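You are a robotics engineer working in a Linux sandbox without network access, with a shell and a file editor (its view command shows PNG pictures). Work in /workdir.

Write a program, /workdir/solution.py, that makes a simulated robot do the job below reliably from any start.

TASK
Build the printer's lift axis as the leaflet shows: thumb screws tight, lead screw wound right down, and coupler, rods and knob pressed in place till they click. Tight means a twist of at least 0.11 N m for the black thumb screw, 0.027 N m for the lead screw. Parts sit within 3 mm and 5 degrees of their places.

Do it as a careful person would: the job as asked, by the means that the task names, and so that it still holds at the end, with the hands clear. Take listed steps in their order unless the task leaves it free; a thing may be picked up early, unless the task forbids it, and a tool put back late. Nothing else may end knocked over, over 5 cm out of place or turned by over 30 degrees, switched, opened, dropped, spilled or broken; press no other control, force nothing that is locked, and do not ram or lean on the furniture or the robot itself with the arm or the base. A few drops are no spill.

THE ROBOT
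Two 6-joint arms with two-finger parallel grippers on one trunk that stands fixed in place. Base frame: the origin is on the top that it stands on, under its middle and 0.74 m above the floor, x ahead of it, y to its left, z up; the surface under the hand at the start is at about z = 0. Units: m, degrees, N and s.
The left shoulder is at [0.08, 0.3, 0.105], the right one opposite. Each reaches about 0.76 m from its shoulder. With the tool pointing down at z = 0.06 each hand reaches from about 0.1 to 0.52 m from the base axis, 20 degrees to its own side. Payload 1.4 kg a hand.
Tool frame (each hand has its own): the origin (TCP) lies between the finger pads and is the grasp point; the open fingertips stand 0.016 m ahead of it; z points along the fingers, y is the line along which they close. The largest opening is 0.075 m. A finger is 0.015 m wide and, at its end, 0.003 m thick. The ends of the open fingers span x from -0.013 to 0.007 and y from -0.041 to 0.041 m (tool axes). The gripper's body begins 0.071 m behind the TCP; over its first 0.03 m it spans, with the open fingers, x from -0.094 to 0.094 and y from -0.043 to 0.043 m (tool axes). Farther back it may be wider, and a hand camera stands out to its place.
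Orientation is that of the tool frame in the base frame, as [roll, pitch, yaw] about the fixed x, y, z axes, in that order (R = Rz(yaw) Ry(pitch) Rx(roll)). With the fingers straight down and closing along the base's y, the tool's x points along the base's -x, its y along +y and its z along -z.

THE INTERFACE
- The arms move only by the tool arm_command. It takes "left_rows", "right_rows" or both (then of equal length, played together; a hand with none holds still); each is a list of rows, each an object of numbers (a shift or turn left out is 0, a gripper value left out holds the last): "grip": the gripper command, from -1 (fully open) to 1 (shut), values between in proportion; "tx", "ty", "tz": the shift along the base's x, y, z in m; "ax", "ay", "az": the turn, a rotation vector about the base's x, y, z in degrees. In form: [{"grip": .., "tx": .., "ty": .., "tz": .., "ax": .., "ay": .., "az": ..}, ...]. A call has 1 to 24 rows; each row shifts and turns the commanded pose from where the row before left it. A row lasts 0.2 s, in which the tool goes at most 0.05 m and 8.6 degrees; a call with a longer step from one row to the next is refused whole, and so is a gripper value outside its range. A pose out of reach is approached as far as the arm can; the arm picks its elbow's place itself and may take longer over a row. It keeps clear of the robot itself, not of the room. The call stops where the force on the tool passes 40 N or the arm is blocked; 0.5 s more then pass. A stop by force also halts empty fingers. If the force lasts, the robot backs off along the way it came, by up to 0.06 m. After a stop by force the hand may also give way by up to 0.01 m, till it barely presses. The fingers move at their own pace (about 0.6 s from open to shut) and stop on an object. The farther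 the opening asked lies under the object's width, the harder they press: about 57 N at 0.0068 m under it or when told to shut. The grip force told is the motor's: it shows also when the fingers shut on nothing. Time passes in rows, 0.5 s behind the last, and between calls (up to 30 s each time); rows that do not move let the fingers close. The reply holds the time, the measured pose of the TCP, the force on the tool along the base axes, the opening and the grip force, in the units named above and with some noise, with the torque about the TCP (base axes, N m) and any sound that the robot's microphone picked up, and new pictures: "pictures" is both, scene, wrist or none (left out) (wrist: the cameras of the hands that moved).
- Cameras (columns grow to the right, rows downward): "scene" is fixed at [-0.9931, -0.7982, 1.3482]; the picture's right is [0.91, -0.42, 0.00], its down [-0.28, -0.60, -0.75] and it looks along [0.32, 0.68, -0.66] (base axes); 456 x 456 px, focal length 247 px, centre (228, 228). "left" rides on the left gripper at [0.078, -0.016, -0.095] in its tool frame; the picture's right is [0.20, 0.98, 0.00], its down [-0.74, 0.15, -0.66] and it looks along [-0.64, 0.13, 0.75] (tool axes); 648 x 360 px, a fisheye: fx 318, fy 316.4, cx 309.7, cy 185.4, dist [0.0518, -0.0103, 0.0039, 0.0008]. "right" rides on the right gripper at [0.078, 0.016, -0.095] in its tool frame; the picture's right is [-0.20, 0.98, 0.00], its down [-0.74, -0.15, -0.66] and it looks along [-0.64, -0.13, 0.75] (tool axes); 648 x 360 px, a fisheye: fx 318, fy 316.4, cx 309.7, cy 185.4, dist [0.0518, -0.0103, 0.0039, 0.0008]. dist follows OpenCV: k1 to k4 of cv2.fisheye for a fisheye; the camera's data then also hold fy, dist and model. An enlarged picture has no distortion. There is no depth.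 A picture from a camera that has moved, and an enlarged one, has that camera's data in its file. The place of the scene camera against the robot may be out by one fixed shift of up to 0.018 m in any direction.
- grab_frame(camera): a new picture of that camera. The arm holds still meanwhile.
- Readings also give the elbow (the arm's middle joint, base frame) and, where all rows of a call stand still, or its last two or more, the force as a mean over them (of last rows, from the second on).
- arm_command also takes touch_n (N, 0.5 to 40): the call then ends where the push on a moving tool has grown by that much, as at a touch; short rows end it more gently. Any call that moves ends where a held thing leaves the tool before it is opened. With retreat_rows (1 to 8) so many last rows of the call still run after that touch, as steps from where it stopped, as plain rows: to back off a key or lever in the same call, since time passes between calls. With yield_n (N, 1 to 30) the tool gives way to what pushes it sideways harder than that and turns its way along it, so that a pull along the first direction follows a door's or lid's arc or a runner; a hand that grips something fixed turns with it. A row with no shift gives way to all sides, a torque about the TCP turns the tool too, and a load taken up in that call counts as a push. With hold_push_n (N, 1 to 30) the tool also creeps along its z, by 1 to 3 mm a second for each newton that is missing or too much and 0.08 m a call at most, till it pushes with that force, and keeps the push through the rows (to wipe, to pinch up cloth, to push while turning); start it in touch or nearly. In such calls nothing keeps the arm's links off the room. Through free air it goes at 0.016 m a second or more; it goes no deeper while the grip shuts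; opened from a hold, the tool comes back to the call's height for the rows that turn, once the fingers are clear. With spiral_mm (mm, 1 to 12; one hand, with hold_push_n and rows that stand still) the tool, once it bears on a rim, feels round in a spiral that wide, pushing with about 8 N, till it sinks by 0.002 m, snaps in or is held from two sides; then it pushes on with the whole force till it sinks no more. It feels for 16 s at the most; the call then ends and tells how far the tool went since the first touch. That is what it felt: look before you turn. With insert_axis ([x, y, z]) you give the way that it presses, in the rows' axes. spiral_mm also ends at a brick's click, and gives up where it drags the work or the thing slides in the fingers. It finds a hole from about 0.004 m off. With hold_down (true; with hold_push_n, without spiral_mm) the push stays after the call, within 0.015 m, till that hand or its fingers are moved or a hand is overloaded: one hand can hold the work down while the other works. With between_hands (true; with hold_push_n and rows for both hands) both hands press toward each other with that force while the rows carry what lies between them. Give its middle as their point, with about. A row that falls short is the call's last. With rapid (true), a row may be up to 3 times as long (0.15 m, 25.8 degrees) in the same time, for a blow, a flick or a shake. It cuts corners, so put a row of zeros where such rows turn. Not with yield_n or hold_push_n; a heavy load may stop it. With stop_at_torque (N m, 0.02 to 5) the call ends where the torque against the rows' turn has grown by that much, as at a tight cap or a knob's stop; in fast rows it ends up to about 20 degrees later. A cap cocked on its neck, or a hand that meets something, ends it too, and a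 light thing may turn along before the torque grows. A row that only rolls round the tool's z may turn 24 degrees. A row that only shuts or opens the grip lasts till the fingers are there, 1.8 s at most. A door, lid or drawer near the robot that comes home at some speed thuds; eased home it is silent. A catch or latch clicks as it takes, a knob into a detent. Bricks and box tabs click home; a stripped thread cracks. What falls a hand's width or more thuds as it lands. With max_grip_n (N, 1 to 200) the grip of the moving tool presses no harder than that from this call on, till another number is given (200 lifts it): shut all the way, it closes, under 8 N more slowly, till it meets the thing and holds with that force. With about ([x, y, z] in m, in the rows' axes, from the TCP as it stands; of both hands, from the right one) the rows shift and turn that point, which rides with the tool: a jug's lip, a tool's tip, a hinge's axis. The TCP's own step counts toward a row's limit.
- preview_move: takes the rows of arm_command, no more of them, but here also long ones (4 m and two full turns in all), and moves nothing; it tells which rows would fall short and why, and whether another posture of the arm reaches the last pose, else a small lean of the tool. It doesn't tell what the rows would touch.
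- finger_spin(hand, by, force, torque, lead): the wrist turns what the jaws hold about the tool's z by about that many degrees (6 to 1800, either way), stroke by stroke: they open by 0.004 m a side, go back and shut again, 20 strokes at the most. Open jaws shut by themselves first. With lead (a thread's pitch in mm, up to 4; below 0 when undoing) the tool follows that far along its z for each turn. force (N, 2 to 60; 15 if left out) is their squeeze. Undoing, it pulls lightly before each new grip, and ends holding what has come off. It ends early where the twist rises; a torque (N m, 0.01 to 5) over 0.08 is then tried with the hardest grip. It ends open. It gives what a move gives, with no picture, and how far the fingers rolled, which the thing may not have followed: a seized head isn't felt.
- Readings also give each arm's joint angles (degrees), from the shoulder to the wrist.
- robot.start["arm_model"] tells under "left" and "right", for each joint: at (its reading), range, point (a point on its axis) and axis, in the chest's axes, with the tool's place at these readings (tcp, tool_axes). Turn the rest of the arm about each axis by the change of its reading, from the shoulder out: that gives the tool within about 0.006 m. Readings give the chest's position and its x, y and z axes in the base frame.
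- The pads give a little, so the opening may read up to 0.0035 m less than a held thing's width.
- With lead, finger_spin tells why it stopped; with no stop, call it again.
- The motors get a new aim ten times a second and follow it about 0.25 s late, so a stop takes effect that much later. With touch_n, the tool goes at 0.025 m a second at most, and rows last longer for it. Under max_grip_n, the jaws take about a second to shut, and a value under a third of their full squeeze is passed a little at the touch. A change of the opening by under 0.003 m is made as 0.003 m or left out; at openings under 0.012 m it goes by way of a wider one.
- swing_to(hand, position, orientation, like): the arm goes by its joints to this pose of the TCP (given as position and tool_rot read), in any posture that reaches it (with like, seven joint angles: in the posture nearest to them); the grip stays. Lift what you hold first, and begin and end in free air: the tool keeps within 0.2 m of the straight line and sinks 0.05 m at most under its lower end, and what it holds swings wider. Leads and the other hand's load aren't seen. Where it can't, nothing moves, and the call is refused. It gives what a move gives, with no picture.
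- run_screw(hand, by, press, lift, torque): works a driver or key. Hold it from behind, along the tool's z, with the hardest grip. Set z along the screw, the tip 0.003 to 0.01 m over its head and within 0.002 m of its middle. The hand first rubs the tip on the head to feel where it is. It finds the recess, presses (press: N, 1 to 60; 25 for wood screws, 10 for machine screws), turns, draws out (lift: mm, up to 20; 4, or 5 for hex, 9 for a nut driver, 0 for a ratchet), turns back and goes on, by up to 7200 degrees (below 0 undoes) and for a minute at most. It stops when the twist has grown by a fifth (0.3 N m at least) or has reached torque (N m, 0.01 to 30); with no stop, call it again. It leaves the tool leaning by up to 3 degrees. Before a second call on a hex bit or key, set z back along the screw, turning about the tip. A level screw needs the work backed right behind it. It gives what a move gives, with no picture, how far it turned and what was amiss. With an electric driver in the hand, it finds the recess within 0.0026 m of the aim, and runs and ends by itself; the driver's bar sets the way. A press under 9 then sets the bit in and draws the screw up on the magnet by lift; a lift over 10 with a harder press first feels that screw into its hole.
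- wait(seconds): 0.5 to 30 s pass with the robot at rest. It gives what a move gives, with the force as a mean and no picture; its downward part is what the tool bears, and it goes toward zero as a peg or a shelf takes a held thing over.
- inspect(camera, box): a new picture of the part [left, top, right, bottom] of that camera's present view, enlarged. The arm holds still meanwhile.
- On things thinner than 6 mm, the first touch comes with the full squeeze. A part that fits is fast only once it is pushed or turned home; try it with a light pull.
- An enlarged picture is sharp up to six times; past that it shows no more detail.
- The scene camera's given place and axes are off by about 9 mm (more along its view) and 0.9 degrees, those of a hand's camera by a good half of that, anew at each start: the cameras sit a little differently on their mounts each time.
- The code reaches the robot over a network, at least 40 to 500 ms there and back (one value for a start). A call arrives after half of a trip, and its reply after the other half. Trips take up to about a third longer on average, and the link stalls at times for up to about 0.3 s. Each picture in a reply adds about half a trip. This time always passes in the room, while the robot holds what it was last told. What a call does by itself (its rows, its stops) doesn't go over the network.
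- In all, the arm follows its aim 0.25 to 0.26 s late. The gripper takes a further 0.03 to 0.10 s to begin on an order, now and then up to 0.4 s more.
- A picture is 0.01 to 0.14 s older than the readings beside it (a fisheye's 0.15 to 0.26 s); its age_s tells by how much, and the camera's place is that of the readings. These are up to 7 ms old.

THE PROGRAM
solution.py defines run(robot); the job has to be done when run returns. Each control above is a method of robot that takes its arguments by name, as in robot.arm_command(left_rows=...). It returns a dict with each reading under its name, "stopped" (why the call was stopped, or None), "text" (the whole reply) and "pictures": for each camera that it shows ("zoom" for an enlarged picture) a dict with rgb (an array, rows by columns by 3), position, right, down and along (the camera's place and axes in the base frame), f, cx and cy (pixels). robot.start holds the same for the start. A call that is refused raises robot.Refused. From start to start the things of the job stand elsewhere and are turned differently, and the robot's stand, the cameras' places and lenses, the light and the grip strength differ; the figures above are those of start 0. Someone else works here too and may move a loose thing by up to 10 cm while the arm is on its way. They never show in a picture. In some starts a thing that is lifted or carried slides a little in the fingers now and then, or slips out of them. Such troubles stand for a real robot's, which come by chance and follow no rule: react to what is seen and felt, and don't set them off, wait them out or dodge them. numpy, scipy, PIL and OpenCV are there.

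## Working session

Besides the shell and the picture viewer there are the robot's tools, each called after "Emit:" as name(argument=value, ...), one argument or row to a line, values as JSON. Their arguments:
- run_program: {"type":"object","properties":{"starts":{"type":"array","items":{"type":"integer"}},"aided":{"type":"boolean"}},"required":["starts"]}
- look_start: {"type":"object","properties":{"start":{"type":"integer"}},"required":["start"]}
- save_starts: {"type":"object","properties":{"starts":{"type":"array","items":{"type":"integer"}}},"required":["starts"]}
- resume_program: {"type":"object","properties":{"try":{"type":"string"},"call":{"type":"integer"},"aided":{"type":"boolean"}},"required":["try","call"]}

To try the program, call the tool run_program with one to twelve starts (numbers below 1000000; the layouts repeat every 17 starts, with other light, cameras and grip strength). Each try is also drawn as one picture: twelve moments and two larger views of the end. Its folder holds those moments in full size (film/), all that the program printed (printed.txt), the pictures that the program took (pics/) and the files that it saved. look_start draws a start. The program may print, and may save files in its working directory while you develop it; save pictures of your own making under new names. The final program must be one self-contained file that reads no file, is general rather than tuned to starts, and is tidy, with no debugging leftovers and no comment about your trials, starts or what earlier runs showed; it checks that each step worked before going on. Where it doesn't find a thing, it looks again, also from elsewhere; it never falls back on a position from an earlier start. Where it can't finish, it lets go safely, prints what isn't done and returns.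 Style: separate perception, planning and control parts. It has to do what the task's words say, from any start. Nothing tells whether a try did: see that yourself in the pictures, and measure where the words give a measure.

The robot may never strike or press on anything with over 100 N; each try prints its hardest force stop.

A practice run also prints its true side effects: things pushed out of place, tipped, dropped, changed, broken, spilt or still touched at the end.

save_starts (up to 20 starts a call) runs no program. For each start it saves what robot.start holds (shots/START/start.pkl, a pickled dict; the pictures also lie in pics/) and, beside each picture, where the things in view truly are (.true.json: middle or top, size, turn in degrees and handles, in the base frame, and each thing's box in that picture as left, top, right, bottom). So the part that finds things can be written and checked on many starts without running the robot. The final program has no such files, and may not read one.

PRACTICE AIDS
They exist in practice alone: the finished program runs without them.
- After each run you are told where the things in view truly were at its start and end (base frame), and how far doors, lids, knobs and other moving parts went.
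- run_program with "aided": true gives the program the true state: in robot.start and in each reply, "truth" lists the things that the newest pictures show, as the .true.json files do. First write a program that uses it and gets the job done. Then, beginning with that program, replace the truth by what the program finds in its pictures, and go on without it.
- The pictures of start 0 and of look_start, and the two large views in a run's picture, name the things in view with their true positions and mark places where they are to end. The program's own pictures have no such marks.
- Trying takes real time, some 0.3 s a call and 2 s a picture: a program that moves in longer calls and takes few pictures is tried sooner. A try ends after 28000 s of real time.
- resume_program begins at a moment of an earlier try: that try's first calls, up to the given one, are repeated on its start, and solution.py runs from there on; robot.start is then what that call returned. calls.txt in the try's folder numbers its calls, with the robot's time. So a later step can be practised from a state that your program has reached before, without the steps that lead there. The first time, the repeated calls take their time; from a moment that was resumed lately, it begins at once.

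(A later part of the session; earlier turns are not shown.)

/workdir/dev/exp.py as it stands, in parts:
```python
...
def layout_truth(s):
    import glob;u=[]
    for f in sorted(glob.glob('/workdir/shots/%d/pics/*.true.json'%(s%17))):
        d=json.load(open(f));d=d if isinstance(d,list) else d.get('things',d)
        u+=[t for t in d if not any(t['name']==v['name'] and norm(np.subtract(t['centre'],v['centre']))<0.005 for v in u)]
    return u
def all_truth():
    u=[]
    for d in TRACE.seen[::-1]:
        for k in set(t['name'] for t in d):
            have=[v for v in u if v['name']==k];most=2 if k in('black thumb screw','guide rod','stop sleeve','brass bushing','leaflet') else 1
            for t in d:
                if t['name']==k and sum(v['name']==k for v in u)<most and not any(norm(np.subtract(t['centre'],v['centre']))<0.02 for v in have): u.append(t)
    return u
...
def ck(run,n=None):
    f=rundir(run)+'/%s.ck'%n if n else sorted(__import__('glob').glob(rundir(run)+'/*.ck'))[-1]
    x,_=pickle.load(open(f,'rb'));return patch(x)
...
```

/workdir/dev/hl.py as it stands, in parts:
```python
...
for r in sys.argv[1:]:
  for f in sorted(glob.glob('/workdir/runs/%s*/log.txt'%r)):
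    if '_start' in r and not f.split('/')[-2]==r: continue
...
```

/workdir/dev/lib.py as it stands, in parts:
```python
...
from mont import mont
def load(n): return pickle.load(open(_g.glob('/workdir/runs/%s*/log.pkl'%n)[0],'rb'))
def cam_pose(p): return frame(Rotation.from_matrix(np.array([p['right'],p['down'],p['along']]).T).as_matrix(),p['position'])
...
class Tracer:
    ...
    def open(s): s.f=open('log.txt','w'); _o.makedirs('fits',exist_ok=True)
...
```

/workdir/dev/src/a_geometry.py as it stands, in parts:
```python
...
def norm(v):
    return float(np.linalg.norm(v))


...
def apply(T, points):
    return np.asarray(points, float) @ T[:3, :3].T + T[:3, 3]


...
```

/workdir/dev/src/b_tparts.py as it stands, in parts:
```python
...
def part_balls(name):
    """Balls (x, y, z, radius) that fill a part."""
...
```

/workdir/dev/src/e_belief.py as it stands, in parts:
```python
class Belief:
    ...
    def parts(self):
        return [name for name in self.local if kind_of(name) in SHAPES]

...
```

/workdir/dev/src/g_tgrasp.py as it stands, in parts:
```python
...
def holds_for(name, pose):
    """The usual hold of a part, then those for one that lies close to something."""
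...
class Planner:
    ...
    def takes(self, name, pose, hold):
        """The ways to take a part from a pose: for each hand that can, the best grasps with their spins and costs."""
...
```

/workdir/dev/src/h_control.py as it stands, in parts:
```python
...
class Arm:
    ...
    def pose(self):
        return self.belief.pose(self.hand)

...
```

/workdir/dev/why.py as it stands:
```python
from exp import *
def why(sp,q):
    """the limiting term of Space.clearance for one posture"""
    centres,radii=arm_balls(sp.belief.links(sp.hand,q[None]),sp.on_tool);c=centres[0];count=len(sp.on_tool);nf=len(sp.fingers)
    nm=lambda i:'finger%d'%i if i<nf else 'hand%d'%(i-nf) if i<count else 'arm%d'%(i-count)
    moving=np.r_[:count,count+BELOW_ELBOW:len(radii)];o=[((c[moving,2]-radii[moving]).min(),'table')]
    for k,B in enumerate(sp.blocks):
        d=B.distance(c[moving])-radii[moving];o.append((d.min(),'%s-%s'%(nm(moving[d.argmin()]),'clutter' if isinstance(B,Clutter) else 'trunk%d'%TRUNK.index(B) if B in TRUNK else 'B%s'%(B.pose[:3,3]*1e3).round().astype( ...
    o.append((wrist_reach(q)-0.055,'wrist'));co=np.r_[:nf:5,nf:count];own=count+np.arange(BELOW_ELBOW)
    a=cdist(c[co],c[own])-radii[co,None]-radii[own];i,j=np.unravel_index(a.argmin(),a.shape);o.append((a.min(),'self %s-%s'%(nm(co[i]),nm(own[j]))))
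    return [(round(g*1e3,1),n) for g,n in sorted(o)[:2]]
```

View /workdir/runs/047_start8/film.png

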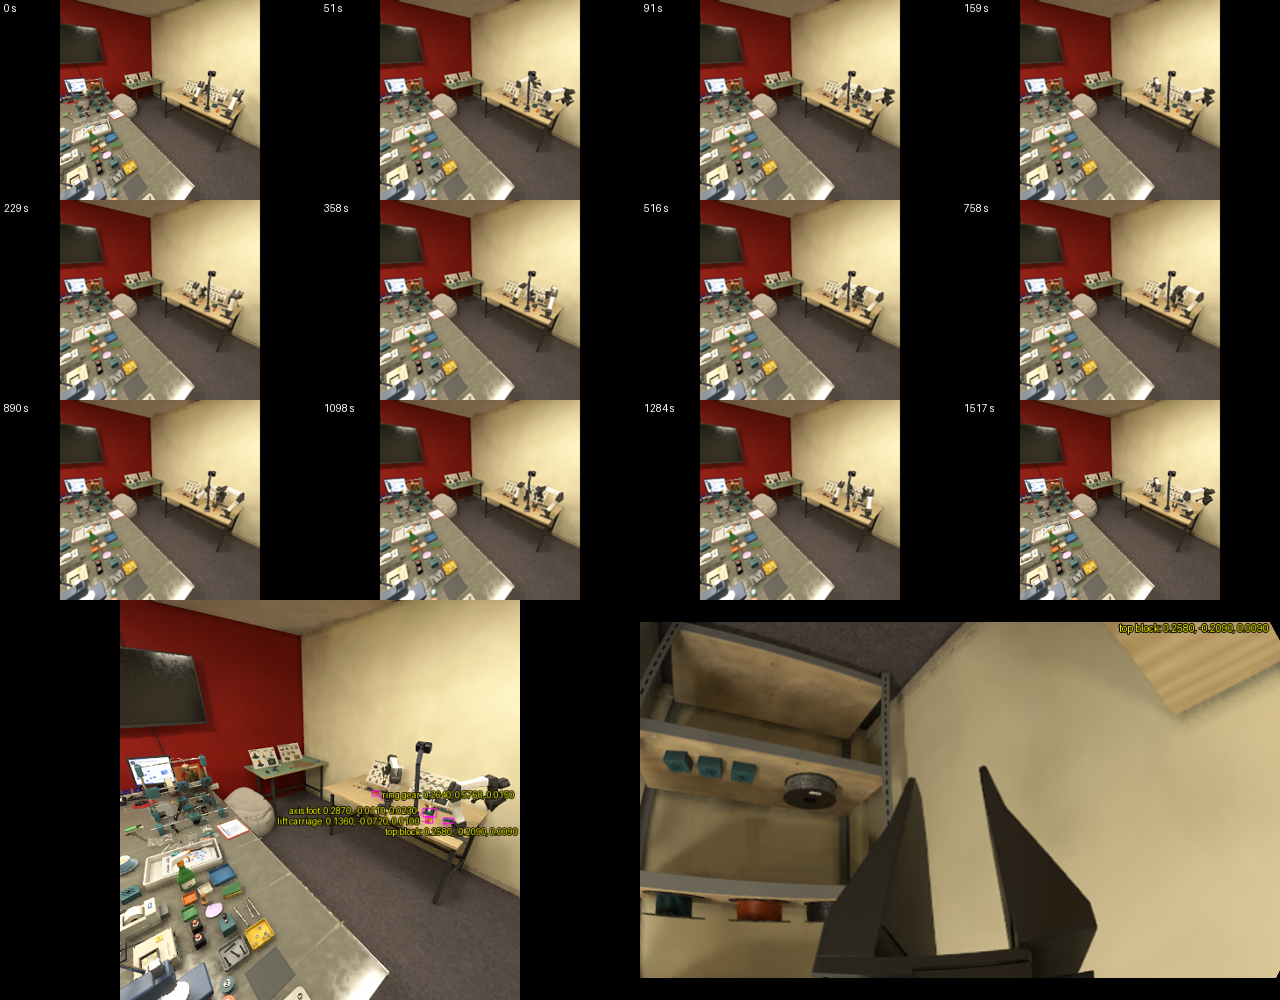

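```bash
cd /workdir/dev; cat src/j_find.py; cat > t1.py <<'EOF'
from exp import *
from why import why
x=ck('047_start8','0865');p=x.planner;b=x.belief
C=p.clutter[0];print(len(p.clutter))
H=C.heights;img=cv2.applyColorMap(np.clip(H/0.06*255,0,255).astype(np.uint8),cv2.COLORMAP_JET);img[H==0]=255;k=5
img=cv2.resize(img,None,fx=k,fy=k,interpolation=cv2.INTER_NEAREST)
for n in b.parts():
    c=part_balls(n)
    for q in apply(b.pose(n),c[:,:3]): u=(q[:2]-C.low[:2])/C.cell*k;cv2.circle(img,(int(u[1]),int(u[0])),1,(0,160,0),-1)
cv2.imwrite('/tmp/a.png',img[::-1,::-1]);print(img.shape)
name='carriage';pose=b.pose(name)
p.clutter=[]
for p.margins in MARGINS:
  for hold in holds_for(name,pose):
    t=p.takes(name,pose,hold);print(p.margins,[(h,len(g),c.min()) for h,_,g,s,c in t])
EOF
python3 t1.py
```

```text
# The parts that lie loose on the table, the larger ones first, and where the stand has a hole to fit each of the others.
LOOSE = ('stand', 'carriage', 'top block', 'strap', 'motor', 'knob', 'coupler', 'bushing 1', 'bushing 2', 'sleeve 1', 'sleeve 2')
RACKED = {'rod 1': seat_at(84, 0, 5), 'rod 2': seat_at(42, 0, 5), 'lead screw': seat_at(0, 0, 5),
          'screw 1': seat_at(-42, 0, 9.8), 'screw 2': seat_at(-84, 0, 9.8)}
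LOOSE_IN_HOLE = spread([0.4, 0.4, 0.6], [1.3, 1.3, 0.01])
SEATED_DOUBTS = [spread(0.01, 0.01), spread([1.5, 1.5, 8], [3, 3, 4])]


class Finder:
    """Finds the parts: roughly in wide pictures from several places, then exactly in a close one."""

    def __init__(self, hands):
        self.hands, self.belief, self.eyes, self.planner = hands, hands.belief, hands.eyes, hands.planner
        self.sightings, self.disturbed, self.table_ends = {hand: [] for hand in HANDS}, set(), (-np.inf, np.inf)

    def survey(self):
        """Learns the arms' errors, the places of all parts, and what else stands on the table."""
        for hand in HANDS:
            self.hands.rise(hand)
        shots = self.look_round()
        if 'foot' not in self.belief.local:
            shots += self.look_round(-12)
        if 'foot' not in self.belief.local:
            raise Setback('the foot is not to be seen')
        for hand in HANDS:
            self.calibrate(hand, 4)
        table = TableMap(self.belief, shots, known=['foot'])
        for name in LOOSE:
            for pose in self.candidates(table, name)[:1]:
                self.belief.put(name, 'base', pose, spread(5, 5))
        tall = [Block(self.belief.pose(name), (0.11, 0.022, 0.18)) for name in self.belief.parts() if name == 'stand']
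        self.planner.clutter = [Clutter(TableMap(self.belief, shots, known=self.belief.parts())), *tall]
        for hand in HANDS:
            self.calibrate(hand, 8)
        table = TableMap(self.belief, shots, known=['foot'])
        self.table_ends = table.ends()
        for name in sorted(set(LOOSE) & set(self.belief.parts()), key=lambda name: -self.belief.pose(name)[1, 3]):
            self.find_among(name, self.candidates(table, name, self.belief.pose(name)[:3, 3]))
        self.empty_stand()
        for again in (False, True):
            if again and not set(SEATS) <= set(self.belief.local):
                shots = self.look_round()
                table = TableMap(self.belief, shots, known=['foot'])
            for name in SEATS:
                if name not in self.belief.local:
                    self.find_among(name, self.candidates(table, name))
        self.planner.clutter = [Clutter(TableMap(self.belief, shots, known=self.belief.parts()))]
        TRACE('survey', shots=shots)

    def look_round(self, turned=0):
        """Wide pictures of the whole table from high above it."""
        shots = []
        for hand in HANDS[::-1]:
            self.hands.park(OTHER[hand])
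            if not self.sightings[hand]:
                self.eyes.measure_fingers(hand)
            for posture in SURVEY_POSTURES:
                self.hands.assume(hand, posture + [turned, 0, 0, 0, 0, 0])
                shots.append(self.eyes.shot(hand))
                if len(self.sightings[hand]) < 8:
                    self.sight_foot(hand, shots[-1].view)
        return shots

    def sight_foot(self, hand, view=None):
        if self.sightings[hand]:
            seen = self.eyes.measure(hand, 'foot', least_support=0.55)
        else:
            seen = self.eyes.spot_foot(hand, view or self.eyes.wide(hand))
        if seen:
            self.sightings[hand].append(self.belief.true_joints(hand))

    def calibrate(self, hand, count):
        """Looks at the foot from postures unlike those so far, till it has been seen so often."""
        target, tried = apply(self.belief.pose('foot'), 0.02 * Z), list(self.sightings[hand])
        while len(self.sightings[hand]) < count and len(tried) < count + 6:
            self.hands.park(OTHER[hand])
            q, cost = self.planner.lookouts(hand, target, (0.2, 0.26, 0.32, 0.39, 0.46), (40, 52, 64, 76), berth=0.0295)
            if not self.hands.take_post(hand, q, cost - (cdist(q, tried).min(1) / 25 if tried else 0)):
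                break
            tried.append(self.belief.true_joints(hand))
            self.sight_foot(hand)

    def rests(self, name):
        """The ways a part may lie: one with flat sides lies as it was laid out till it has gone missing."""
        return resting_poses(name)[:1 if symmetry_of(name) and name not in self.disturbed else None]

    def candidates(self, table, name, near=None, least_merit=0.22):
        """Poses at which the map suggests a part and nothing else is known; parts lie near their kit's foot or stand."""
        racked = name in RACKED and 'stand' in self.belief.local
        if near is None:
            near = (self.belief.pose('stand') @ RACKED[name] if racked else self.belief.pose('foot'))[:3, 3]
        blocks, found = TRUNK + self.belief.blocks(name), []
        for merit, pose in table.candidates(name, self.rests(name), least_merit):
            heart = apply(pose, heart_of(name))
            room = min(block.distance(np.array([[*heart[:2], block.pose[2, 3]]]))[0] for block in blocks)
            if room > 0.004 and self.table_ends[0] < heart[1] < self.table_ends[1]:
                found.append(((1.5 if racked else 0.5) * norm(heart - near) - merit, pose))
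        return [pose for _, pose in sorted(found, key=lambda candidate: candidate[0])]

    def find_among(self, name, poses):
        """Looks closely at the likeliest of some poses, each from up to two places; true when the part is found."""
        for pose in poses[:3]:
            heart, tried = apply(pose, heart_of(name)), []
            for _ in range(2):
                self.belief.put(name, 'base', pose, spread(5, 5))
                hand = self.view_of(heart, tried, (0.17, 0.21, 0.26, 0.32) if reach_of(name) < 0.1 else (0.28, 0.34))
                if hand and (self.recognise(hand, name, pose) or self.glance(hand, name, heart)):
                    return True
        self.belief.forget(name)
        return False

    def recognise(self, hand, name, pose):
        """Makes sure of a part that is thought to lie at about this pose in a camera's view."""
        yaw = yaw_of(pose) if symmetry_of(name) and lean_of(pose) < 1 else 0.0
        self.belief.put(name, 'base', on_table(*apply(pose, heart_of(name))[:2], yaw), spread([5, 5, 0.3], 0.05))
        before = self.belief.snapshot()
        if self.eyes.identify(hand, name, self.rests(name), 0.72 if kind_of(name) == 'screw' else 0.55):
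            if name not in ('coupler', 'lead screw') or self.tell_ends(name):
                return True
        else:
            self.belief.go_back(before)
        self.belief.forget(name)
        return False

    def glance(self, hand, name, near):
        """Looks round a spot for a part that has rolled or been pushed away from it."""
        table = TableMap(self.belief, [self.eyes.shot(hand)], known=self.belief.parts())
        poses = [pose for pose in self.candidates(table, name, near, 0.4) if 0.008 < norm(apply(pose, heart_of(name)) - near) < 0.2]
        return any(self.recognise(hand, name, pose) for pose in poses[:2])

    def tell_ends(self, name):
        """Tells a coupler's ends apart by its bores and a lead screw's by its thread; true once that is done."""
        tried = []
        for _ in range(3):
            pose = self.belief.pose(name)
            hand = self.view_of(apply(pose, heart_of(name)), tried, (0.15, 0.19, 0.24, 0.3), (22, 32, 42, 54, 70),
                                pose[:3, 2] if name == 'coupler' else None)
            if hand and self.eyes.track([hand], name, resting_doubts(name, pose)):
                as_thought = self.eyes.read_bore(hand, name) if name == 'coupler' else self.eyes.thread_is_low(hand, name)
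                if as_thought is False:
                    self.belief.reframe(name, end_for_end(name))
                if as_thought is not None:
                    return True
        return False

    def view_of(self, target, tried, distances, elevations=(42, 54, 66), along=None):
        """Points the handier camera at a spot from a place not yet tried; gives its hand."""
        for hand in sorted(HANDS, key=lambda hand: norm(target - shoulder(hand))):
            self.hands.park(OTHER[hand])
            q, cost = self.planner.lookouts(hand, target, distances, elevations, tried=tried, along=along)
            if self.hands.take_post(hand, q, cost):
                tried.append(self.belief.pose(camera_of(hand))[:3, 3])
                return hand
        return None

    def empty_stand(self):
        """Finds which parts stand in the stand's holes."""
        if 'stand' not in self.belief.local:
            return
        tried, unsure = [], list(RACKED)
        for _ in range(3):
            hand = self.view_of(apply(self.belief.pose('stand'), 0.1 * Z), tried, (0.28, 0.33, 0.38), (26, 34, 42),
                                self.belief.pose('stand')[:3, 1])
            stand = hand and self.belief.relative(camera_of(hand), 'stand')[0]
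            view = hand and self.eyes.close(hand, apply(stand, list(itertools.product((-0.115, 0.115), (-0.025, 0.025), (0, 0.18)))))
            if not view or not self.eyes.measure(hand, 'stand', view):
                continue
            if len(unsure) == len(RACKED):
                self.eyes.orient_stand(hand, view, [RACKED['rod 1'], RACKED['rod 2']])
            for name in list(unsure):
                self.belief.put(name, 'stand', RACKED[name], LOOSE_IN_HOLE)
                seen = self.eyes.measure(hand, name, view)
                if not seen:
                    self.belief.forget(name)
                if seen or seen is False and kind_of(name) == 'screw':
                    unsure.remove(name)
            if not unsure:
                break

    def sight(self, name, doubts=None):
        """Looks at a part where it should be, from up to three places; gives the hand that saw it, or None."""
        tried, denied = [], 0
        distances = (0.17, 0.21, 0.26, 0.32) if reach_of(name) < 0.08 else (0.26, 0.32, 0.38)
        while len(tried) < 3 and denied < 2:
            pose = self.belief.pose(name)
            hand = self.view_of(apply(pose, heart_of(name)), tried, distances, (22, 34, 46, 58))
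            if not hand:
                break
            if self.belief.parent[name] != 'base':
                self.eyes.track([hand], self.belief.parent[name], resting_doubts('foot', np.eye(4)))
            seen = self.eyes.track([hand], name, doubts or resting_doubts(name, pose))
            if seen:
                return hand
            denied += seen is False
        return None

    def gauge(self, name, cameras):
        """Measures how high the lead screw stands by the end of its thread; true once that is done."""
        tried = []
        for attempt in range(4):
            if attempt:
                cameras = [self.view_of(apply(self.belief.pose(name), THREAD_END * Z), tried, (0.18, 0.23, 0.29), (12, 22, 34))]
            for hand in filter(None, cameras):
                rise = self.eyes.thread_rise(hand, name) if self.eyes.measure(hand, name) else None
                if rise is not None:
                    self.belief.reframe(name, shift(z=rise))
                    return True
        return False

    def refind(self, name):
        """Finds a part that was missed: where it was, with what it stands in, or elsewhere."""
        parent = self.belief.parent.get(name)
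        if parent in ('foot', 'stand') and not self.sight(parent):
            self.search(parent)
        fell = parent == 'base' and apply(self.belief.pose(name), corners_of(shape_of(name)))[:, 2].min() > 0.008
        if not parent or fell or not self.sight(name, SEATED_DOUBTS if parent == 'foot' else None):
            self.search(name)

    def search(self, name):
        """Finds a part anew, and with it the parts that it carries."""
        self.disturbed.add(name)
        if name not in self.belief.local:
            return self.scour(name, None, 0.065)
        last = self.belief.pose(name)
        riders = {rider: self.belief.local[rider] for rider in self.belief.parts() if self.belief.parent[rider] == name}
        tallest = max([0.065] + [apply(pose, top_of(rider))[2] for rider, pose in riders.items()])
        for part in (name, *riders):
            self.belief.forget(part)
        try:
            self.scour(name, apply(last, heart_of(name)) * [1, 1, 0], tallest)
        finally:
            if name in ('foot', 'stand'):
                if name not in self.belief.local:
                    self.belief.put(name, 'base', last, resting_doubts(name, last)[1])
                self.belief.reframe(name, turn(Z, 180 * (self.belief.pose(name)[:3, 0] @ last[:3, 0] < 0)))
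            for rider, pose in riders.items():
                self.belief.put(rider, name, pose, LOOSE_IN_HOLE)

    def scour(self, name, last, height):
        """Searches round the place where a part was last, then the whole table; the arms stay above its height."""
        clutter = self.planner.clutter
        try:
            for everywhere in (False, False, True) if last is not None else (True,):
                keep_off = [] if last is None else [Block(shift(*last), (*[0.12 + reach_of(name)] * 2, height), True)]
                if everywhere:
                    self.planner.clutter = clutter + keep_off + [Block(shift(0.3, 0, 0), (1, 1, 0.065))]
                    shots = self.look_round()
                else:
                    self.planner.clutter, shots, tried = clutter + keep_off, [], []
                    for _ in range(3):
                        hand = self.view_of(last, tried, (0.28, 0.33, 0.4), (50, 62, 74))
                        shots += [self.eyes.shot(hand)] if hand else []
                self.planner.clutter = clutter + keep_off * (height > 0.07)
                poses = self.candidates(TableMap(self.belief, shots, known=self.belief.parts()), name, last) if shots else []
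                taken = lambda pose: clutter[0].distance(apply(pose, heart_of(name))[None] * [1, 1, 0])[0] <= 0
                if self.find_among(name, [pose for pose in poses if last is None or not taken(pose)]):
                    if last is None:
                        clutter[0].erase(blocks_of(name, self.belief.pose(name)), 0.02)
                    return
        finally:
            self.planner.clutter = clutter
        raise Setback(f'the {name} is not to be found')
1
(720, 1240, 3)
(0.0008, 1.5) [('left', 22, np.float64(0.4240299440841975)), ('right', 26, np.float64(0.6330764503900339))]
(0.0008, 1.5) [('left', 22, np.float64(0.5588079282207439)), ('right', 26, np.float64(0.7883421522186472))]
(-0.001, 0.0) [('left', 42, np.float64(0.4240299440841975)), ('right', 38, np.float64(0.6330764503900339))]
(-0.001, 0.0) [('left', 44, np.float64(0.5588079282207439)), ('right', 40, np.float64(0.7883421522186472))]
(-0.002, -1.5) [('left', 44, np.float64(0.4240299440841975)), ('right', 38, np.float64(0.6330764503900339))]
(-0.002, -1.5) [('left', 46, np.float64(0.5588079282207439)), ('right', 42, np.float64(0.7883421522186472))]
```

View /tmp/a.png

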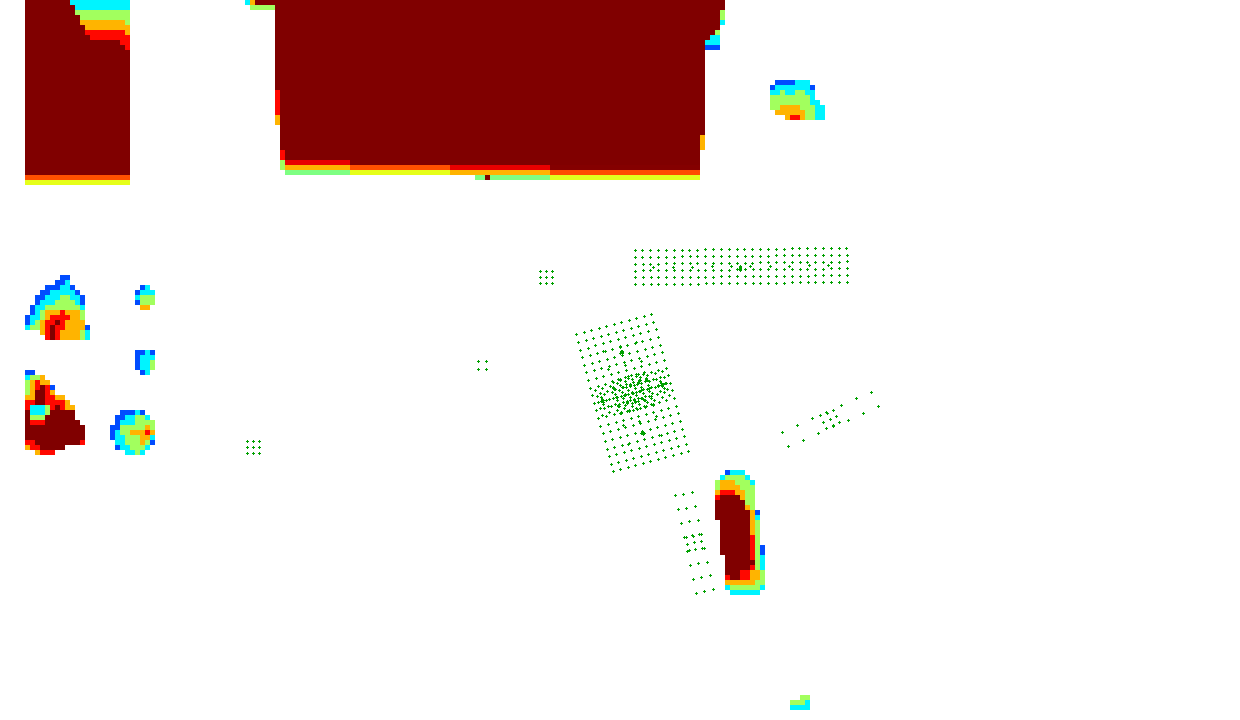

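```bash
cd /workdir/dev; cat src/f_map.py src/e_belief.py
```

```text
def shades(view):
    """For each pixel of a wide picture, how much it looks like the table's wood and like each material."""
    tones = view.tones(view.smooth)
    red, blue, light = np.moveaxis(tones, -1, 0)
    woody = step(0.085 - np.abs(red), 0.02) * step(0.1 - np.abs(blue), 0.025) * step(0.13 - blue + red, 0.025)
    light = light - np.percentile(light[woody >= min(0.5, woody.max())], 65)
    found = {colour: likeness(colour, tones) for colour in ('teal', 'blue', 'gold')}
    warm, redder = likeness('red', tones), step(blue + 0.2, 0.08)
    plain = np.clip(1 - warm - sum(found.values()), 0, 1)
    dark, neutral = step(-0.75 - light, 0.15), step(blue - red - 0.12, 0.03)
    return {**found, 'red': warm * redder, 'orange': warm * (1 - redder), 'wood': woody * step(light + 0.95, 0.12),
            'dark': plain * dark, 'white': plain * neutral * step(light + 0.45, 0.1), 'grey': plain * np.maximum(neutral, dark)}


class TableMap:
    """What several wide pictures agree on, over a grid on the table."""

    CELL = 0.0025

    def __init__(self, belief, shots, known):
        low, high = (-0.04, -0.62), (0.68, 0.62)
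        self.low, self.views, self.levels = np.array(low), [], {}
        self.grid = np.stack(np.meshgrid(*(np.arange(a, b, self.CELL) for a, b in zip(low, high)), indexing='ij'), -1)
        for shot in shots:
            to_camera = inverse(belief.camera_then(shot.hand, *shot.readings[shot.hand][:2])[0])
            maps = shades(shot.view)
            seen = self.open_pixels(belief, shot, to_camera, known)
            self.views.append((shot.view, to_camera, np.stack([255 * seen * m for m in (1, *maps.values())], -1).astype(np.uint8)))
        self.colours = list(maps)

    @staticmethod
    def open_pixels(belief, shot, to_camera, known):
        """The pixels of a shot that neither the robot nor a known part covers."""
        view, seen = shot.view, np.ones(shot.view.rgb.shape[:2], np.uint8)

        def cover(points):
            if (points[:, 2] > 0.01).all():
                ways = (points[:, None] + np.linspace(0, 1, 4)[:, None, None, None] * (points - points[:, None])).reshape(-1, 3)
                cv2.fillConvexPoly(seen, cv2.convexHull(np.rint(view.project(ways)).astype(np.int32)), 0)

        for hand in HANDS:
            frames = to_camera @ belief.camera_then(hand, *shot.readings[hand][:2])[1]
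            for side, first in itertools.product((-1, 1), range(len(FINGER_SECTIONS) - 1)):
                cover(apply(frames[6], finger_corners(shot.readings[hand][2], side, FINGER_SECTIONS[first:first + 2])))
            centres, radii = arm_balls(frames, hand_balls(hand))
            first = len(hand_balls(hand)) * (hand == shot.hand)
            for centre, radius in zip(centres[first:], radii[first:]):
                cover(centre + 1.25 * radius * BALL_POINTS)
        for name in known:
            for solid in shape_of(name):
                rim = solid.outline[::max(1, len(solid.outline) // 9)]
                cover(apply(to_camera @ belief.pose(name), [(*p, z) for p in rim for z in (solid.z0, solid.z1)]))
        return cv2.erode(seen, np.ones((5, 5), np.uint8)).astype(np.float32)

    def votes(self, points):
        """For points in the room: in how many pictures each is seen, and in how many it has each colour."""
        total = 0.0
        for view, to_camera, layers in self.views:
            local = apply(to_camera, points)
            pixels = np.rint(view.project(local)).astype(int)
            usable = view.holds(pixels, 1) & (local[..., 2] > 0.04)
            weight = usable * np.clip((0.75 - np.linalg.norm(local, axis=-1)) / 0.25, 0, 1)
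            pixels *= usable[..., None]
            total = total + (weight / 255)[..., None].astype(np.float32) * layers[pixels[..., 1], pixels[..., 0]]
        return total[..., 0], dict(zip(self.colours, np.moveaxis(total[..., 1:], -1, 0)))

    def level(self, height):
        height = round(height / 0.004) * 0.004
        if height not in self.levels:
            self.levels[height] = self.votes(np.dstack([self.grid, np.full(self.grid.shape[:2], height)]))
        return self.levels[height]

    def candidates(self, name, rests, least_merit):
        """Merits and poses of the places where a part may rest in one of some ways, best first."""
        main, best = main_solid(name), np.zeros(self.grid.shape[:2], np.float32)
        broad = [solid for solid in shape_of(name) if np.ptp(solid.outline[:, 0]) > 0.8 * np.ptp(main.outline[:, 0])]
        poses, choice = [], np.zeros(best.shape, int)
        for rest in rests:
            low, high = np.sort(apply(rest, np.outer([broad[0].z0, broad[-1].z1], Z))[:, 2])
            top = apply(rest, corners_of([main]))[:, 2].max() if symmetry_of(name) else 0.0 if is_lying(rest) else high
            height = max(top - 0.005, high - 0.005, (low + high) / 2)
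            seen, votes = self.level(height)
            own = sum(votes[colour] for colour in LOOKS.get(kind_of(name), [main.colour])) / (seen + 0.3)
            bare = np.minimum(1, (votes['wood'] + 0.2) / (0.4 * seen + 0.2))
            for yaw in yaws_of(name, rest, 7.5 if main.z1 - main.z0 > 0.1 or symmetry_of(name) else 22.5):
                inside, ring = self.stencil(name, turn(Z, yaw) @ rest, height)
                merit = cv2.filter2D(own, -1, inside - 0.7 * ring) + 0.6 * (cv2.filter2D(bare, -1, ring) - 1)
                choice[merit > best], best = len(poses), np.maximum(best, merit)
                poses.append(turn(Z, yaw) @ rest)
        peaks = np.argwhere((best > least_merit) & (best == cv2.dilate(best, np.ones((11, 11)))))
        found = [(float(best[i, j]), shift(*self.grid[i, j]) @ poses[choice[i, j]]) for i, j in peaks]
        return sorted(found, key=lambda candidate: -candidate[0])

    def stencil(self, name, pose, height):
        """Weights for the cells within a part's main body, and for a ring round the part."""
        cells = int((reach_of(name) + 0.01) / self.CELL)
        span = self.CELL * np.arange(-cells, cells + 1)
        points = np.array(list(itertools.product(span, span, [height])))
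        blocks = blocks_of(name, pose)
        inside = np.min([block.distance(points) for block in blocks], 0) < -0.001
        gap = np.min([block.distance(np.c_[points[:, :2], np.full(len(points), block.pose[2, 3])]) for block in blocks], 0)
        return [(mask / mask.sum()).reshape(len(span), -1).astype(np.float32) for mask in (inside, (gap > 0.003) & (gap < 0.009))]

    def ends(self):
        """Where the table ends to the right and to the left."""
        seen, votes = self.level(0.004)
        wood = (votes['wood'] > 0.3 * seen)[np.abs(self.grid[:, 0, 0] - 0.22) < 0.12]
        return self.grid[0, wood.mean(0) > 0.3, 1][[0, -1]]

    def heights(self):
        """How high things may stand on each cell: till a picture shows wood through the room above it; and how high they are hollow."""
        seen, votes = self.level(0.004)
        wood, (first, last) = votes['wood'] > 0.3 * seen, self.ends()
        within = (first + 0.025 < self.grid[..., 1]) & (self.grid[..., 1] < last - 0.025)
        standing = ((seen > 0.9) | (self.grid[..., 0] > 0.56)) & ~wood & within
        standing = cv2.morphologyEx(standing.astype(np.uint8), cv2.MORPH_OPEN, np.ones((3, 3))) > 0
        heights = 0.012 * standing
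        for height in np.arange(0.012, 0.28, 0.01):
            count, colours = self.votes(np.c_[self.grid[standing], np.full(standing.sum(), height)])
            blind = (count < 0.5) & (self.grid[standing][:, 0] < 0.35)
            standing[standing] = (colours['wood'] < np.maximum(0.7, 0.2 * count)) & ~blind
            heights[standing] = height + 0.01
        limits, hollows = self.leaflet_slopes(heights > 0)
        return np.minimum(cv2.morphologyEx(heights, cv2.MORPH_CLOSE, np.ones((5, 5))), limits), hollows

    def leaflet_slopes(self, covered):
        """The greatest height on each cell that the leaflets have, which lean back from their front edges,
        and the height up to which they are hollow at their open sides."""
        seen, votes = self.level(0.004)
        limits, hollows = np.full(covered.shape, np.inf), np.zeros(covered.shape)
        paper = cv2.morphologyEx(covered.astype(np.uint8), cv2.MORPH_OPEN, np.ones((31, 31)))
        count, labels = cv2.connectedComponents(paper)
        for label in range(1, count):
            sheet = labels == label
            if votes['white'][sheet].sum() > 0.4 * seen[sheet].sum():
                sheet = covered & (cv2.dilate(sheet.astype(np.uint8), np.ones((9, 41))) > 0)
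                fronts = np.where(sheet, self.grid[..., 0], 9.0).min(0)
                behind = self.grid[..., 0] - cv2.erode(fronts, np.ones((21, 1)))[:, 0]
                limits[sheet] = np.maximum(0.02, 0.03 + 2.4 * behind)[sheet]
                sides = sheet & (cv2.erode(cv2.dilate(sheet.astype(np.uint8), np.ones((1, 11))), np.ones((1, 81))) == 0)
                hollows[sides] = 1.96 * behind[sides] - 0.03
        return limits, hollows


LOOKS = {'motor': ['grey'], 'stand': ['grey'], 'rod': ['grey'], 'lead screw': ['grey'], 'carriage': ['orange', 'red', 'gold'],
         'strap': ['orange', 'red']}
BALL_POINTS = unit([p for p in itertools.product((-1, 0, 1), repeat=3) if sum(map(abs, p)) in (1, 3)])


class Belief:
    """A Kalman filter over the arms' errors and the poses of the cameras and parts.

    Each frame rides on a parent: the base, a hand or another part. An arm moves as if its stand
    were a little off its place, and a joint's true angle is its reading plus an offset, a sag under
    weight, its play, and a rest that changes with posture.
    """

    JOINT_ERRORS = np.array([[1.5, 0.6, 0.6, 3.5, 3.5, 3.5], [0.0, 0.04, 0.06, 0.3, 0.4, 0.3],
                             [0.06, 0.03, 0.03, 0.05, 0.06, 0.06], [0.06, 0.04, 0.04, 0.07, 0.08, 0.1]])
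    USUAL_ERRORS = np.array([np.zeros(6), [0.0, 0.06, 0.06, 0.45, 0.6, 0.2],
                             [-0.13, -0.02, -0.01, -0.02, -0.03, -0.05], np.zeros(6)])

    def __init__(self):
        self.covariance = np.zeros((0, 0))
        self.slots, self.parent, self.local = {}, {}, {}
        self.errors, self.reading, self.play, self.load = {}, {}, {}, {}
        self.unlucky, self.trodden, self.shyness = {hand: [] for hand in HANDS}, {hand: [] for hand in HANDS}, 0.0
        for hand in HANDS:
            self.allot(hand, np.diag(self.JOINT_ERRORS.ravel() ** 2))
            self.errors[hand] = self.USUAL_ERRORS.copy()
            self.put(hand + ' stand', 'base', shift(*shoulder(hand)) @ turn(Y, -0.7), spread([16, 6, 6], [0.6, 0.7, 0.1]))
            self.play[hand], self.load[hand] = np.zeros(6), 0.0

    def allot(self, name, covariance):
        if name not in self.slots:
            size = len(self.covariance)
            self.slots[name] = slice(size, size + len(covariance))
            self.covariance = np.pad(self.covariance, (0, len(covariance)))
        slot = self.slots[name]
        self.covariance[slot, :] = self.covariance[:, slot] = 0
        self.covariance[slot, slot] = covariance

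    def put(self, name, parent, pose, covariance):
        self.allot(name, covariance)
        self.parent[name], self.local[name] = parent, pose

    def loosen(self, name, covariance):
        self.covariance[self.slots[name], self.slots[name]] += covariance

    def note_joints(self, hand, q, play=None):
        change = q - self.reading.get(hand, q)
        self.reading[hand] = q
        self.play[hand] = played(self.play[hand], change) if play is None else play
        kept = np.exp(-max(0.0, norm(change) - 0.2) / 60)
        rest = slice(self.slots[hand].stop - 6, self.slots[hand].stop)
        self.errors[hand][3] *= kept
        self.covariance[rest, :] *= kept
        self.covariance[:, rest] *= kept
        self.covariance[rest, rest] += (1 - kept ** 2) * np.diag(self.JOINT_ERRORS[3] ** 2)

    def factors(self, hand, q, play):
        ones = np.ones(np.shape(q))
        return np.stack([ones, gravity_torques(chain(hand, q), self.load[hand]), ones * play, ones], -2)

    def true_joints(self, hand):
        q = self.reading[hand]
        return q + (self.factors(hand, q, self.play[hand]) * self.errors[hand]).sum(-2)

    def readings_for(self, hand, q, play=0.0):
        """What the joints read when they truly stand at q."""
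        near = q - self.errors[hand][0]
        return q - (self.factors(hand, near, play) * self.errors[hand]).sum(-2)

    def camera_then(self, hand, q, play):
        """Where a hand's camera stood at earlier readings, by all that is known now."""
        true = q + (self.factors(hand, q, play) * self.errors[hand])[:3].sum(0)
        return self.frames(hand, true)[6] @ self.local[camera_of(hand)], self.links(hand, true)

    def stand(self, hand):
        """Carries the arm from its drawn place to its true one."""
        return self.local[hand + ' stand'] @ shift(*-shoulder(hand))

    def frames(self, hand, q):
        return self.stand(hand) @ chain(hand, q)

    def links(self, hand, q):
        """Frames of the arm's bodies, which lead from the drawn shoulder to the true tool."""
        tool = self.frames(hand, q)[..., 6, :, :]
        drawn = solve_joints(hand, tool)
        frames = chain(hand, np.where(np.isnan(drawn).any(-1, keepdims=True), q, drawn))
        frames[..., 6, :, :] = tool
        return frames

    def solve(self, hand, poses):
        return solve_joints(hand, inverse(self.stand(hand)) @ poses)

    def locate(self, name):
        """A frame's pose in the base frame, and how the filter's state moves it."""
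        if name == 'base':
            return np.eye(4), np.zeros((6, len(self.covariance)))
        if name in HANDS:
            frames, J = self.frames(name, self.true_joints(name)), self.locate(name + ' stand')[1]
            factors = np.radians(self.factors(name, self.reading[name], self.play[name]))
            J[:, self.slots[name]] = np.hstack([joint_twists(frames) * f for f in factors])
            return frames[6], J
        T, J = self.locate(self.parent[name])
        T = T @ self.local[name]
        J[:, self.slots[name]] += adjoint(T)
        return T, J

    def pose(self, name):
        if name == 'base':
            return np.eye(4)
        if name in HANDS:
            return self.frames(name, self.true_joints(name))[6]
        return self.pose(self.parent[name]) @ self.local[name]

    def relative(self, a, b):
        """The pose of b in a, with its Jacobian and covariance as a twist in b's axes."""
        (Ta, Ja), (Tb, Jb) = self.locate(a), self.locate(b)
        J = adjoint(inverse(Tb)) @ (Jb - Ja)
        return inverse(Ta) @ Tb, J, J @ self.covariance @ J.T

    def reframe(self, name, change):
        """Moves a frame by a known change in its own axes."""
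        self.local[name], slot, carry = self.local[name] @ change, self.slots[name], adjoint(inverse(change))
        self.covariance[slot, :] = carry @ self.covariance[slot, :]
        self.covariance[:, slot] = self.covariance[:, slot] @ carry.T

    def snapshot(self):
        return copy.deepcopy(vars(self))

    def go_back(self, snapshot):
        vars(self).update(snapshot)

    def forget(self, name):
        self.parent.pop(name, None)
        self.local.pop(name, None)

    def swap(self, a, b):
        for table in (self.slots, self.parent, self.local):
            table[a], table[b] = table[b], table[a]

    def parts(self):
        return [name for name in self.local if kind_of(name) in SHAPES]

    def blocks(self, without=None):
        return [block for name in self.parts() if name != without for block in blocks_of(name, self.pose(name))]

    def held_by(self, hand):
        return next((name for name in self.parts() if self.parent[name] == hand), None)

    def hang(self, name, parent):
        """From now on the frame rides on another parent."""
        self.local[name], J, _ = self.relative(parent, name)
        self.parent[name] = parent
        change = np.eye(len(self.covariance))
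        change[self.slots[name]] = J
        self.covariance = change @ self.covariance @ change.T

    def absorb(self, J, prior, twist, information):
        """Takes in a relative pose that evidence has moved by twist from a prior of that spread."""
        cross = self.covariance @ J.T
        step = cross @ np.linalg.solve(prior, twist)
        self.covariance -= cross @ np.linalg.solve(np.eye(6) + information @ prior, information) @ cross.T
        self.covariance = (self.covariance + self.covariance.T) / 2
        for name, slot in self.slots.items():
            if name in HANDS:
                self.errors[name] = self.errors[name] + step[slot].reshape(4, 6)
            elif name in self.local:
                self.local[name] = self.local[name] @ from_twist(step[slot])

    def constrain(self, a, b, pose, information):
        """Takes in that b stands at this pose in a."""
        T, J, prior = self.relative(a, b)
        prior = prior + spread(0.01, 0.01)
        gain = prior @ np.linalg.solve(np.eye(6) + information @ prior, information)
        self.absorb(J, prior, gain @ to_twist(inverse(T) @ pose), information)


def played(play, change):
    """Where the links lie within their play, from -1 to 1, after the motors turn by change."""
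    return np.clip(play + np.sign(change) * np.maximum(np.abs(change) - 0.05, 0) / 0.15, -1, 1)
```

```bash
cd /workdir/dev; cat > t2.py <<'EOF'
from exp import *
import glob,re
seen=set()
for d in sorted(glob.glob('/workdir/runs/0[34]*')):
    s=int(d.split('start')[-1].split('_')[0])
    try: L=pickle.load(open(d+'/log.pkl','rb'))
    except Exception: continue
    base=layout_truth(s);out={}
    for i,tr in enumerate(L['truth']):
        for t in tr:
            c=[u for u in base if u['name']==t['name']]
            if c and 'thumb' not in t['name'] and t['name']!='leaflet':
                dd=min(norm(np.subtract(u['centre'],t['centre'])) for u in c)
                if dd>0.02 and dd<0.12 and (len(c)==2 or t['name'] not in('stop sleeve','brass bushing')): out.setdefault(t['name'],(i,len(L['truth']),round(dd,3)))
    print(d[-12:],out, re.findall(r'\[(\d+ \d+)\] MISHAP Missing the ([a-z 12]+) is not',open(d+'/log.txt').read())[:3])
EOF
python3 t2.py 2>&1 | cut -c1-200
```

```text
s/034_start0 {'top block': (108, 181, 0.051)} []
/034_start16 {} []
s/034_start6 {} [('419 697', 'screw 2'), ('533 920', 'screw 2'), ('565 964', 'screw 2')]
s/034_start7 {} [('623 965', 'screw 2'), ('649 1008', 'screw 2'), ('653 1012', 'screw 2')]
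/036_start16 {} []
s/036_start3 {'jog knob': (87, 115, 0.07)} [('1341 2112', 'knob')]
s/036_start6 {} [('257 374', 'screw 2'), ('264 388', 'screw 2'), ('268 391', 'screw 2')]
s/036_start7 {} [('230 368', 'screw 1'), ('265 420', 'screw 1'), ('298 472', 'screw 1')]
/042_start16 {} [('117 192', 'motor'), ('122 204', 'motor'), ('126 208', 'motor')]
s/042_start6 {} []
s/042_start7 {} []
s/042_start8 {'brass bushing': (75, 120, 0.076)} [('308 450', 'screw 2'), ('360 553', 'screw 2'), ('440 707', 'screw 2')]
s/044_start1 {} [('668 1198', 'rod 1'), ('816 1472', 'rod 1'), ('845 1522', 'rod 1')]
/044_start10 {} [('257 470', 'screw 2'), ('303 546', 'screw 2')]
s/044_start2 {} [('1410 2177', 'knob')]
s/044_start4 {'lift motor': (91, 122, 0.051)} []
s/044_start5 {} []
s/046_start0 {} [('207 342', 'strap'), ('213 356', 'strap'), ('217 361', 'strap')]
s/046_start1 {} []
/046_start11 {} []
/046_start12 {'lift motor': (92, 118, 0.064)} []
s/046_start6 {'lift motor': (73, 127, 0.072)} []
s/046_start9 {} [('187 309', 'screw 1')]
s/047_start0 {} []
/047_start12 {} []
/047_start13 {} []
/047_start14 {'jog knob': (79, 124, 0.05)} []
/047_start15 {} [('304 540', 'screw 2')]
/047_start16 {} []
s/047_start8 {'lift carriage': (98, 116, 0.052)} [('253 378', 'screw 2'), ('865 1420', 'carriage'), ('870 1430', 'carriage')]
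```

```bash
cd /workdir/dev; for d in ../runs/04[4-7]*; do echo -n "$(basename $d): "; awk '/STEP turn the foot/{exit} /fit#/ && / foot sup/{printf "%s", /BAD/?"x":"."}' $d/log.txt; echo; done; cat src/b_tparts.py | sed -n 60,161p
```

```text
044_start1: ......x..xx.xx.......
044_start10: xxx...x.............
044_start2: .......x...x......
044_start4: x...x.............
044_start5: ................
044_start9: 
045_start2: 
046_start0: ................
046_start1: .........xx..x.....
046_start11: ................
046_start12: ................
046_start6: .........x.......
046_start9: ................
047_start0: ................
047_start12: ................
047_start13: ........x........
047_start14: ..x...x.x..........
047_start15: .x....x..x.....x....
047_start16: ....xx............
047_start8: ................
    """A box or an upright cylinder (in its own frame) that the arms keep clear of."""

    def __init__(self, pose, half, is_round=False):
        self.pose, self.half, self.is_round = pose, np.array(half, float), is_round
        self.extent = np.abs(pose[:3, :3]) @ self.half

    def distance(self, points):
        over = np.abs((points - self.pose[:3, 3]) @ self.pose[:3, :3])
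        if self.is_round:
            over = np.c_[np.hypot(over[:, 0], over[:, 1]) - self.half[0], over[:, 2] - self.half[2]]
        else:
            over -= self.half
        return np.sqrt((np.maximum(over, 0) ** 2).sum(1)) + np.minimum(over.max(1), 0)


def blocks_of(name, pose):
    found = []
    for solid in shape_of(name):
        low, high = bounds([solid])
        found.append(Block(pose @ shift(*(low + high) / 2), (high - low) / 2, solid.circle is not None))
    return found


def part_balls(name):
    """Balls (x, y, z, radius) that fill a part."""
    balls = []
    for solid in shape_of(name):
        low, high = bounds([solid])
        radius = float(np.clip((high - low).min() / 2, 0.004, 0.011))
        spans = [np.linspace(a + radius, b - radius, 1 + int((b - a) / radius / 2)) if b - a > 2.4 * radius
                 else [(a + b) / 2] for a, b in zip(low, high)]
        balls += [(*centre, radius) for centre in itertools.product(*spans)]
    return np.array(balls)


SYMMETRY = {'foot': 2, 'motor': 4, 'strap': 2, 'carriage': 2, 'top block': 2, 'stand': 2}


def symmetry_of(name):
    """How many turns about its upright axis leave a part the same; 0 for a round one."""
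    return SYMMETRY.get(kind_of(name), 0)


def roughness_of(name):
    """How far a part's outline strays from its model; knurled ones stray more."""
    return (0.4 if kind_of(name) in ('screw', 'knob') else 0.2) * MM


def top_of(name):
    return bounds(shape_of(name))[1] * Z


def is_long(name):
    return top_of(name)[2] > 0.1


def end_for_end(name):
    return shift(*top_of(name)) @ turn(Y, 180)


def main_solid(name):
    return max(shape_of(name), key=lambda solid: np.prod(np.subtract(*bounds([solid])[::-1])))


def heart_of(name):
    return sum(bounds([main_solid(name)])) / 2


def reach_of(name):
    return float(np.linalg.norm(corners_of(shape_of(name)) - heart_of(name), axis=1).max())


def is_lying(pose):
    return 30 < lean_of(pose) < 150


def yaws_of(name, rest, step_):
    """Turns about the vertical, so many degrees apart, that tell a part's poses in one way of resting apart."""
    if is_lying(rest):
        return np.arange(0, 360, step_)
    return np.arange(0, 360 / symmetry_of(name), step_) if symmetry_of(name) else np.zeros(1)


TUMBLES = {'motor': [(Y, 90)], 'strap': [(X, 90)], 'carriage': [(X, 90), (Y, 180)], 'top block': [(X, 90), (Y, 180)]}


def laid_down(name, T):
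    """A part turned as T is, with its lowest corner on the table and its heart over the origin."""
    return moved(T, -np.r_[apply(T, heart_of(name))[:2], apply(T, corners_of(shape_of(name)))[:, 2].min()])


def resting_poses(name):
    """The ways a part can rest on the table, as frames from the spot under its heart; upright first."""
    if symmetry_of(name):
        return [np.eye(4)] + [laid_down(name, turn(*tumble)) for tumble in TUMBLES.get(name, ())]
    profile = np.array([(side * s.circle[2], z) for s in shape_of(name) for side in (-1, 1) for z in (s.z0, s.z1)])
    hull, poses = ConvexHull(profile), []
    for (out, up, offset), (a, b) in zip(hull.equations, hull.simplices):
        if out > -1e-6 and norm(profile[a] - profile[b]) > max(0.008, 0.3 * -offset, 0.1 * np.ptp(profile[:, 1])):
            T = shift(z=-offset) @ turn(Y, np.degrees(np.arctan2(out, -up)))
            poses.append(moved(T, -apply(T, heart_of(name)) * [1, 1, 0]))
    return [T for T in sorted(poses, key=lean_of) if lean_of(T) < 150 or kind_of(name) != 'sleeve']
```

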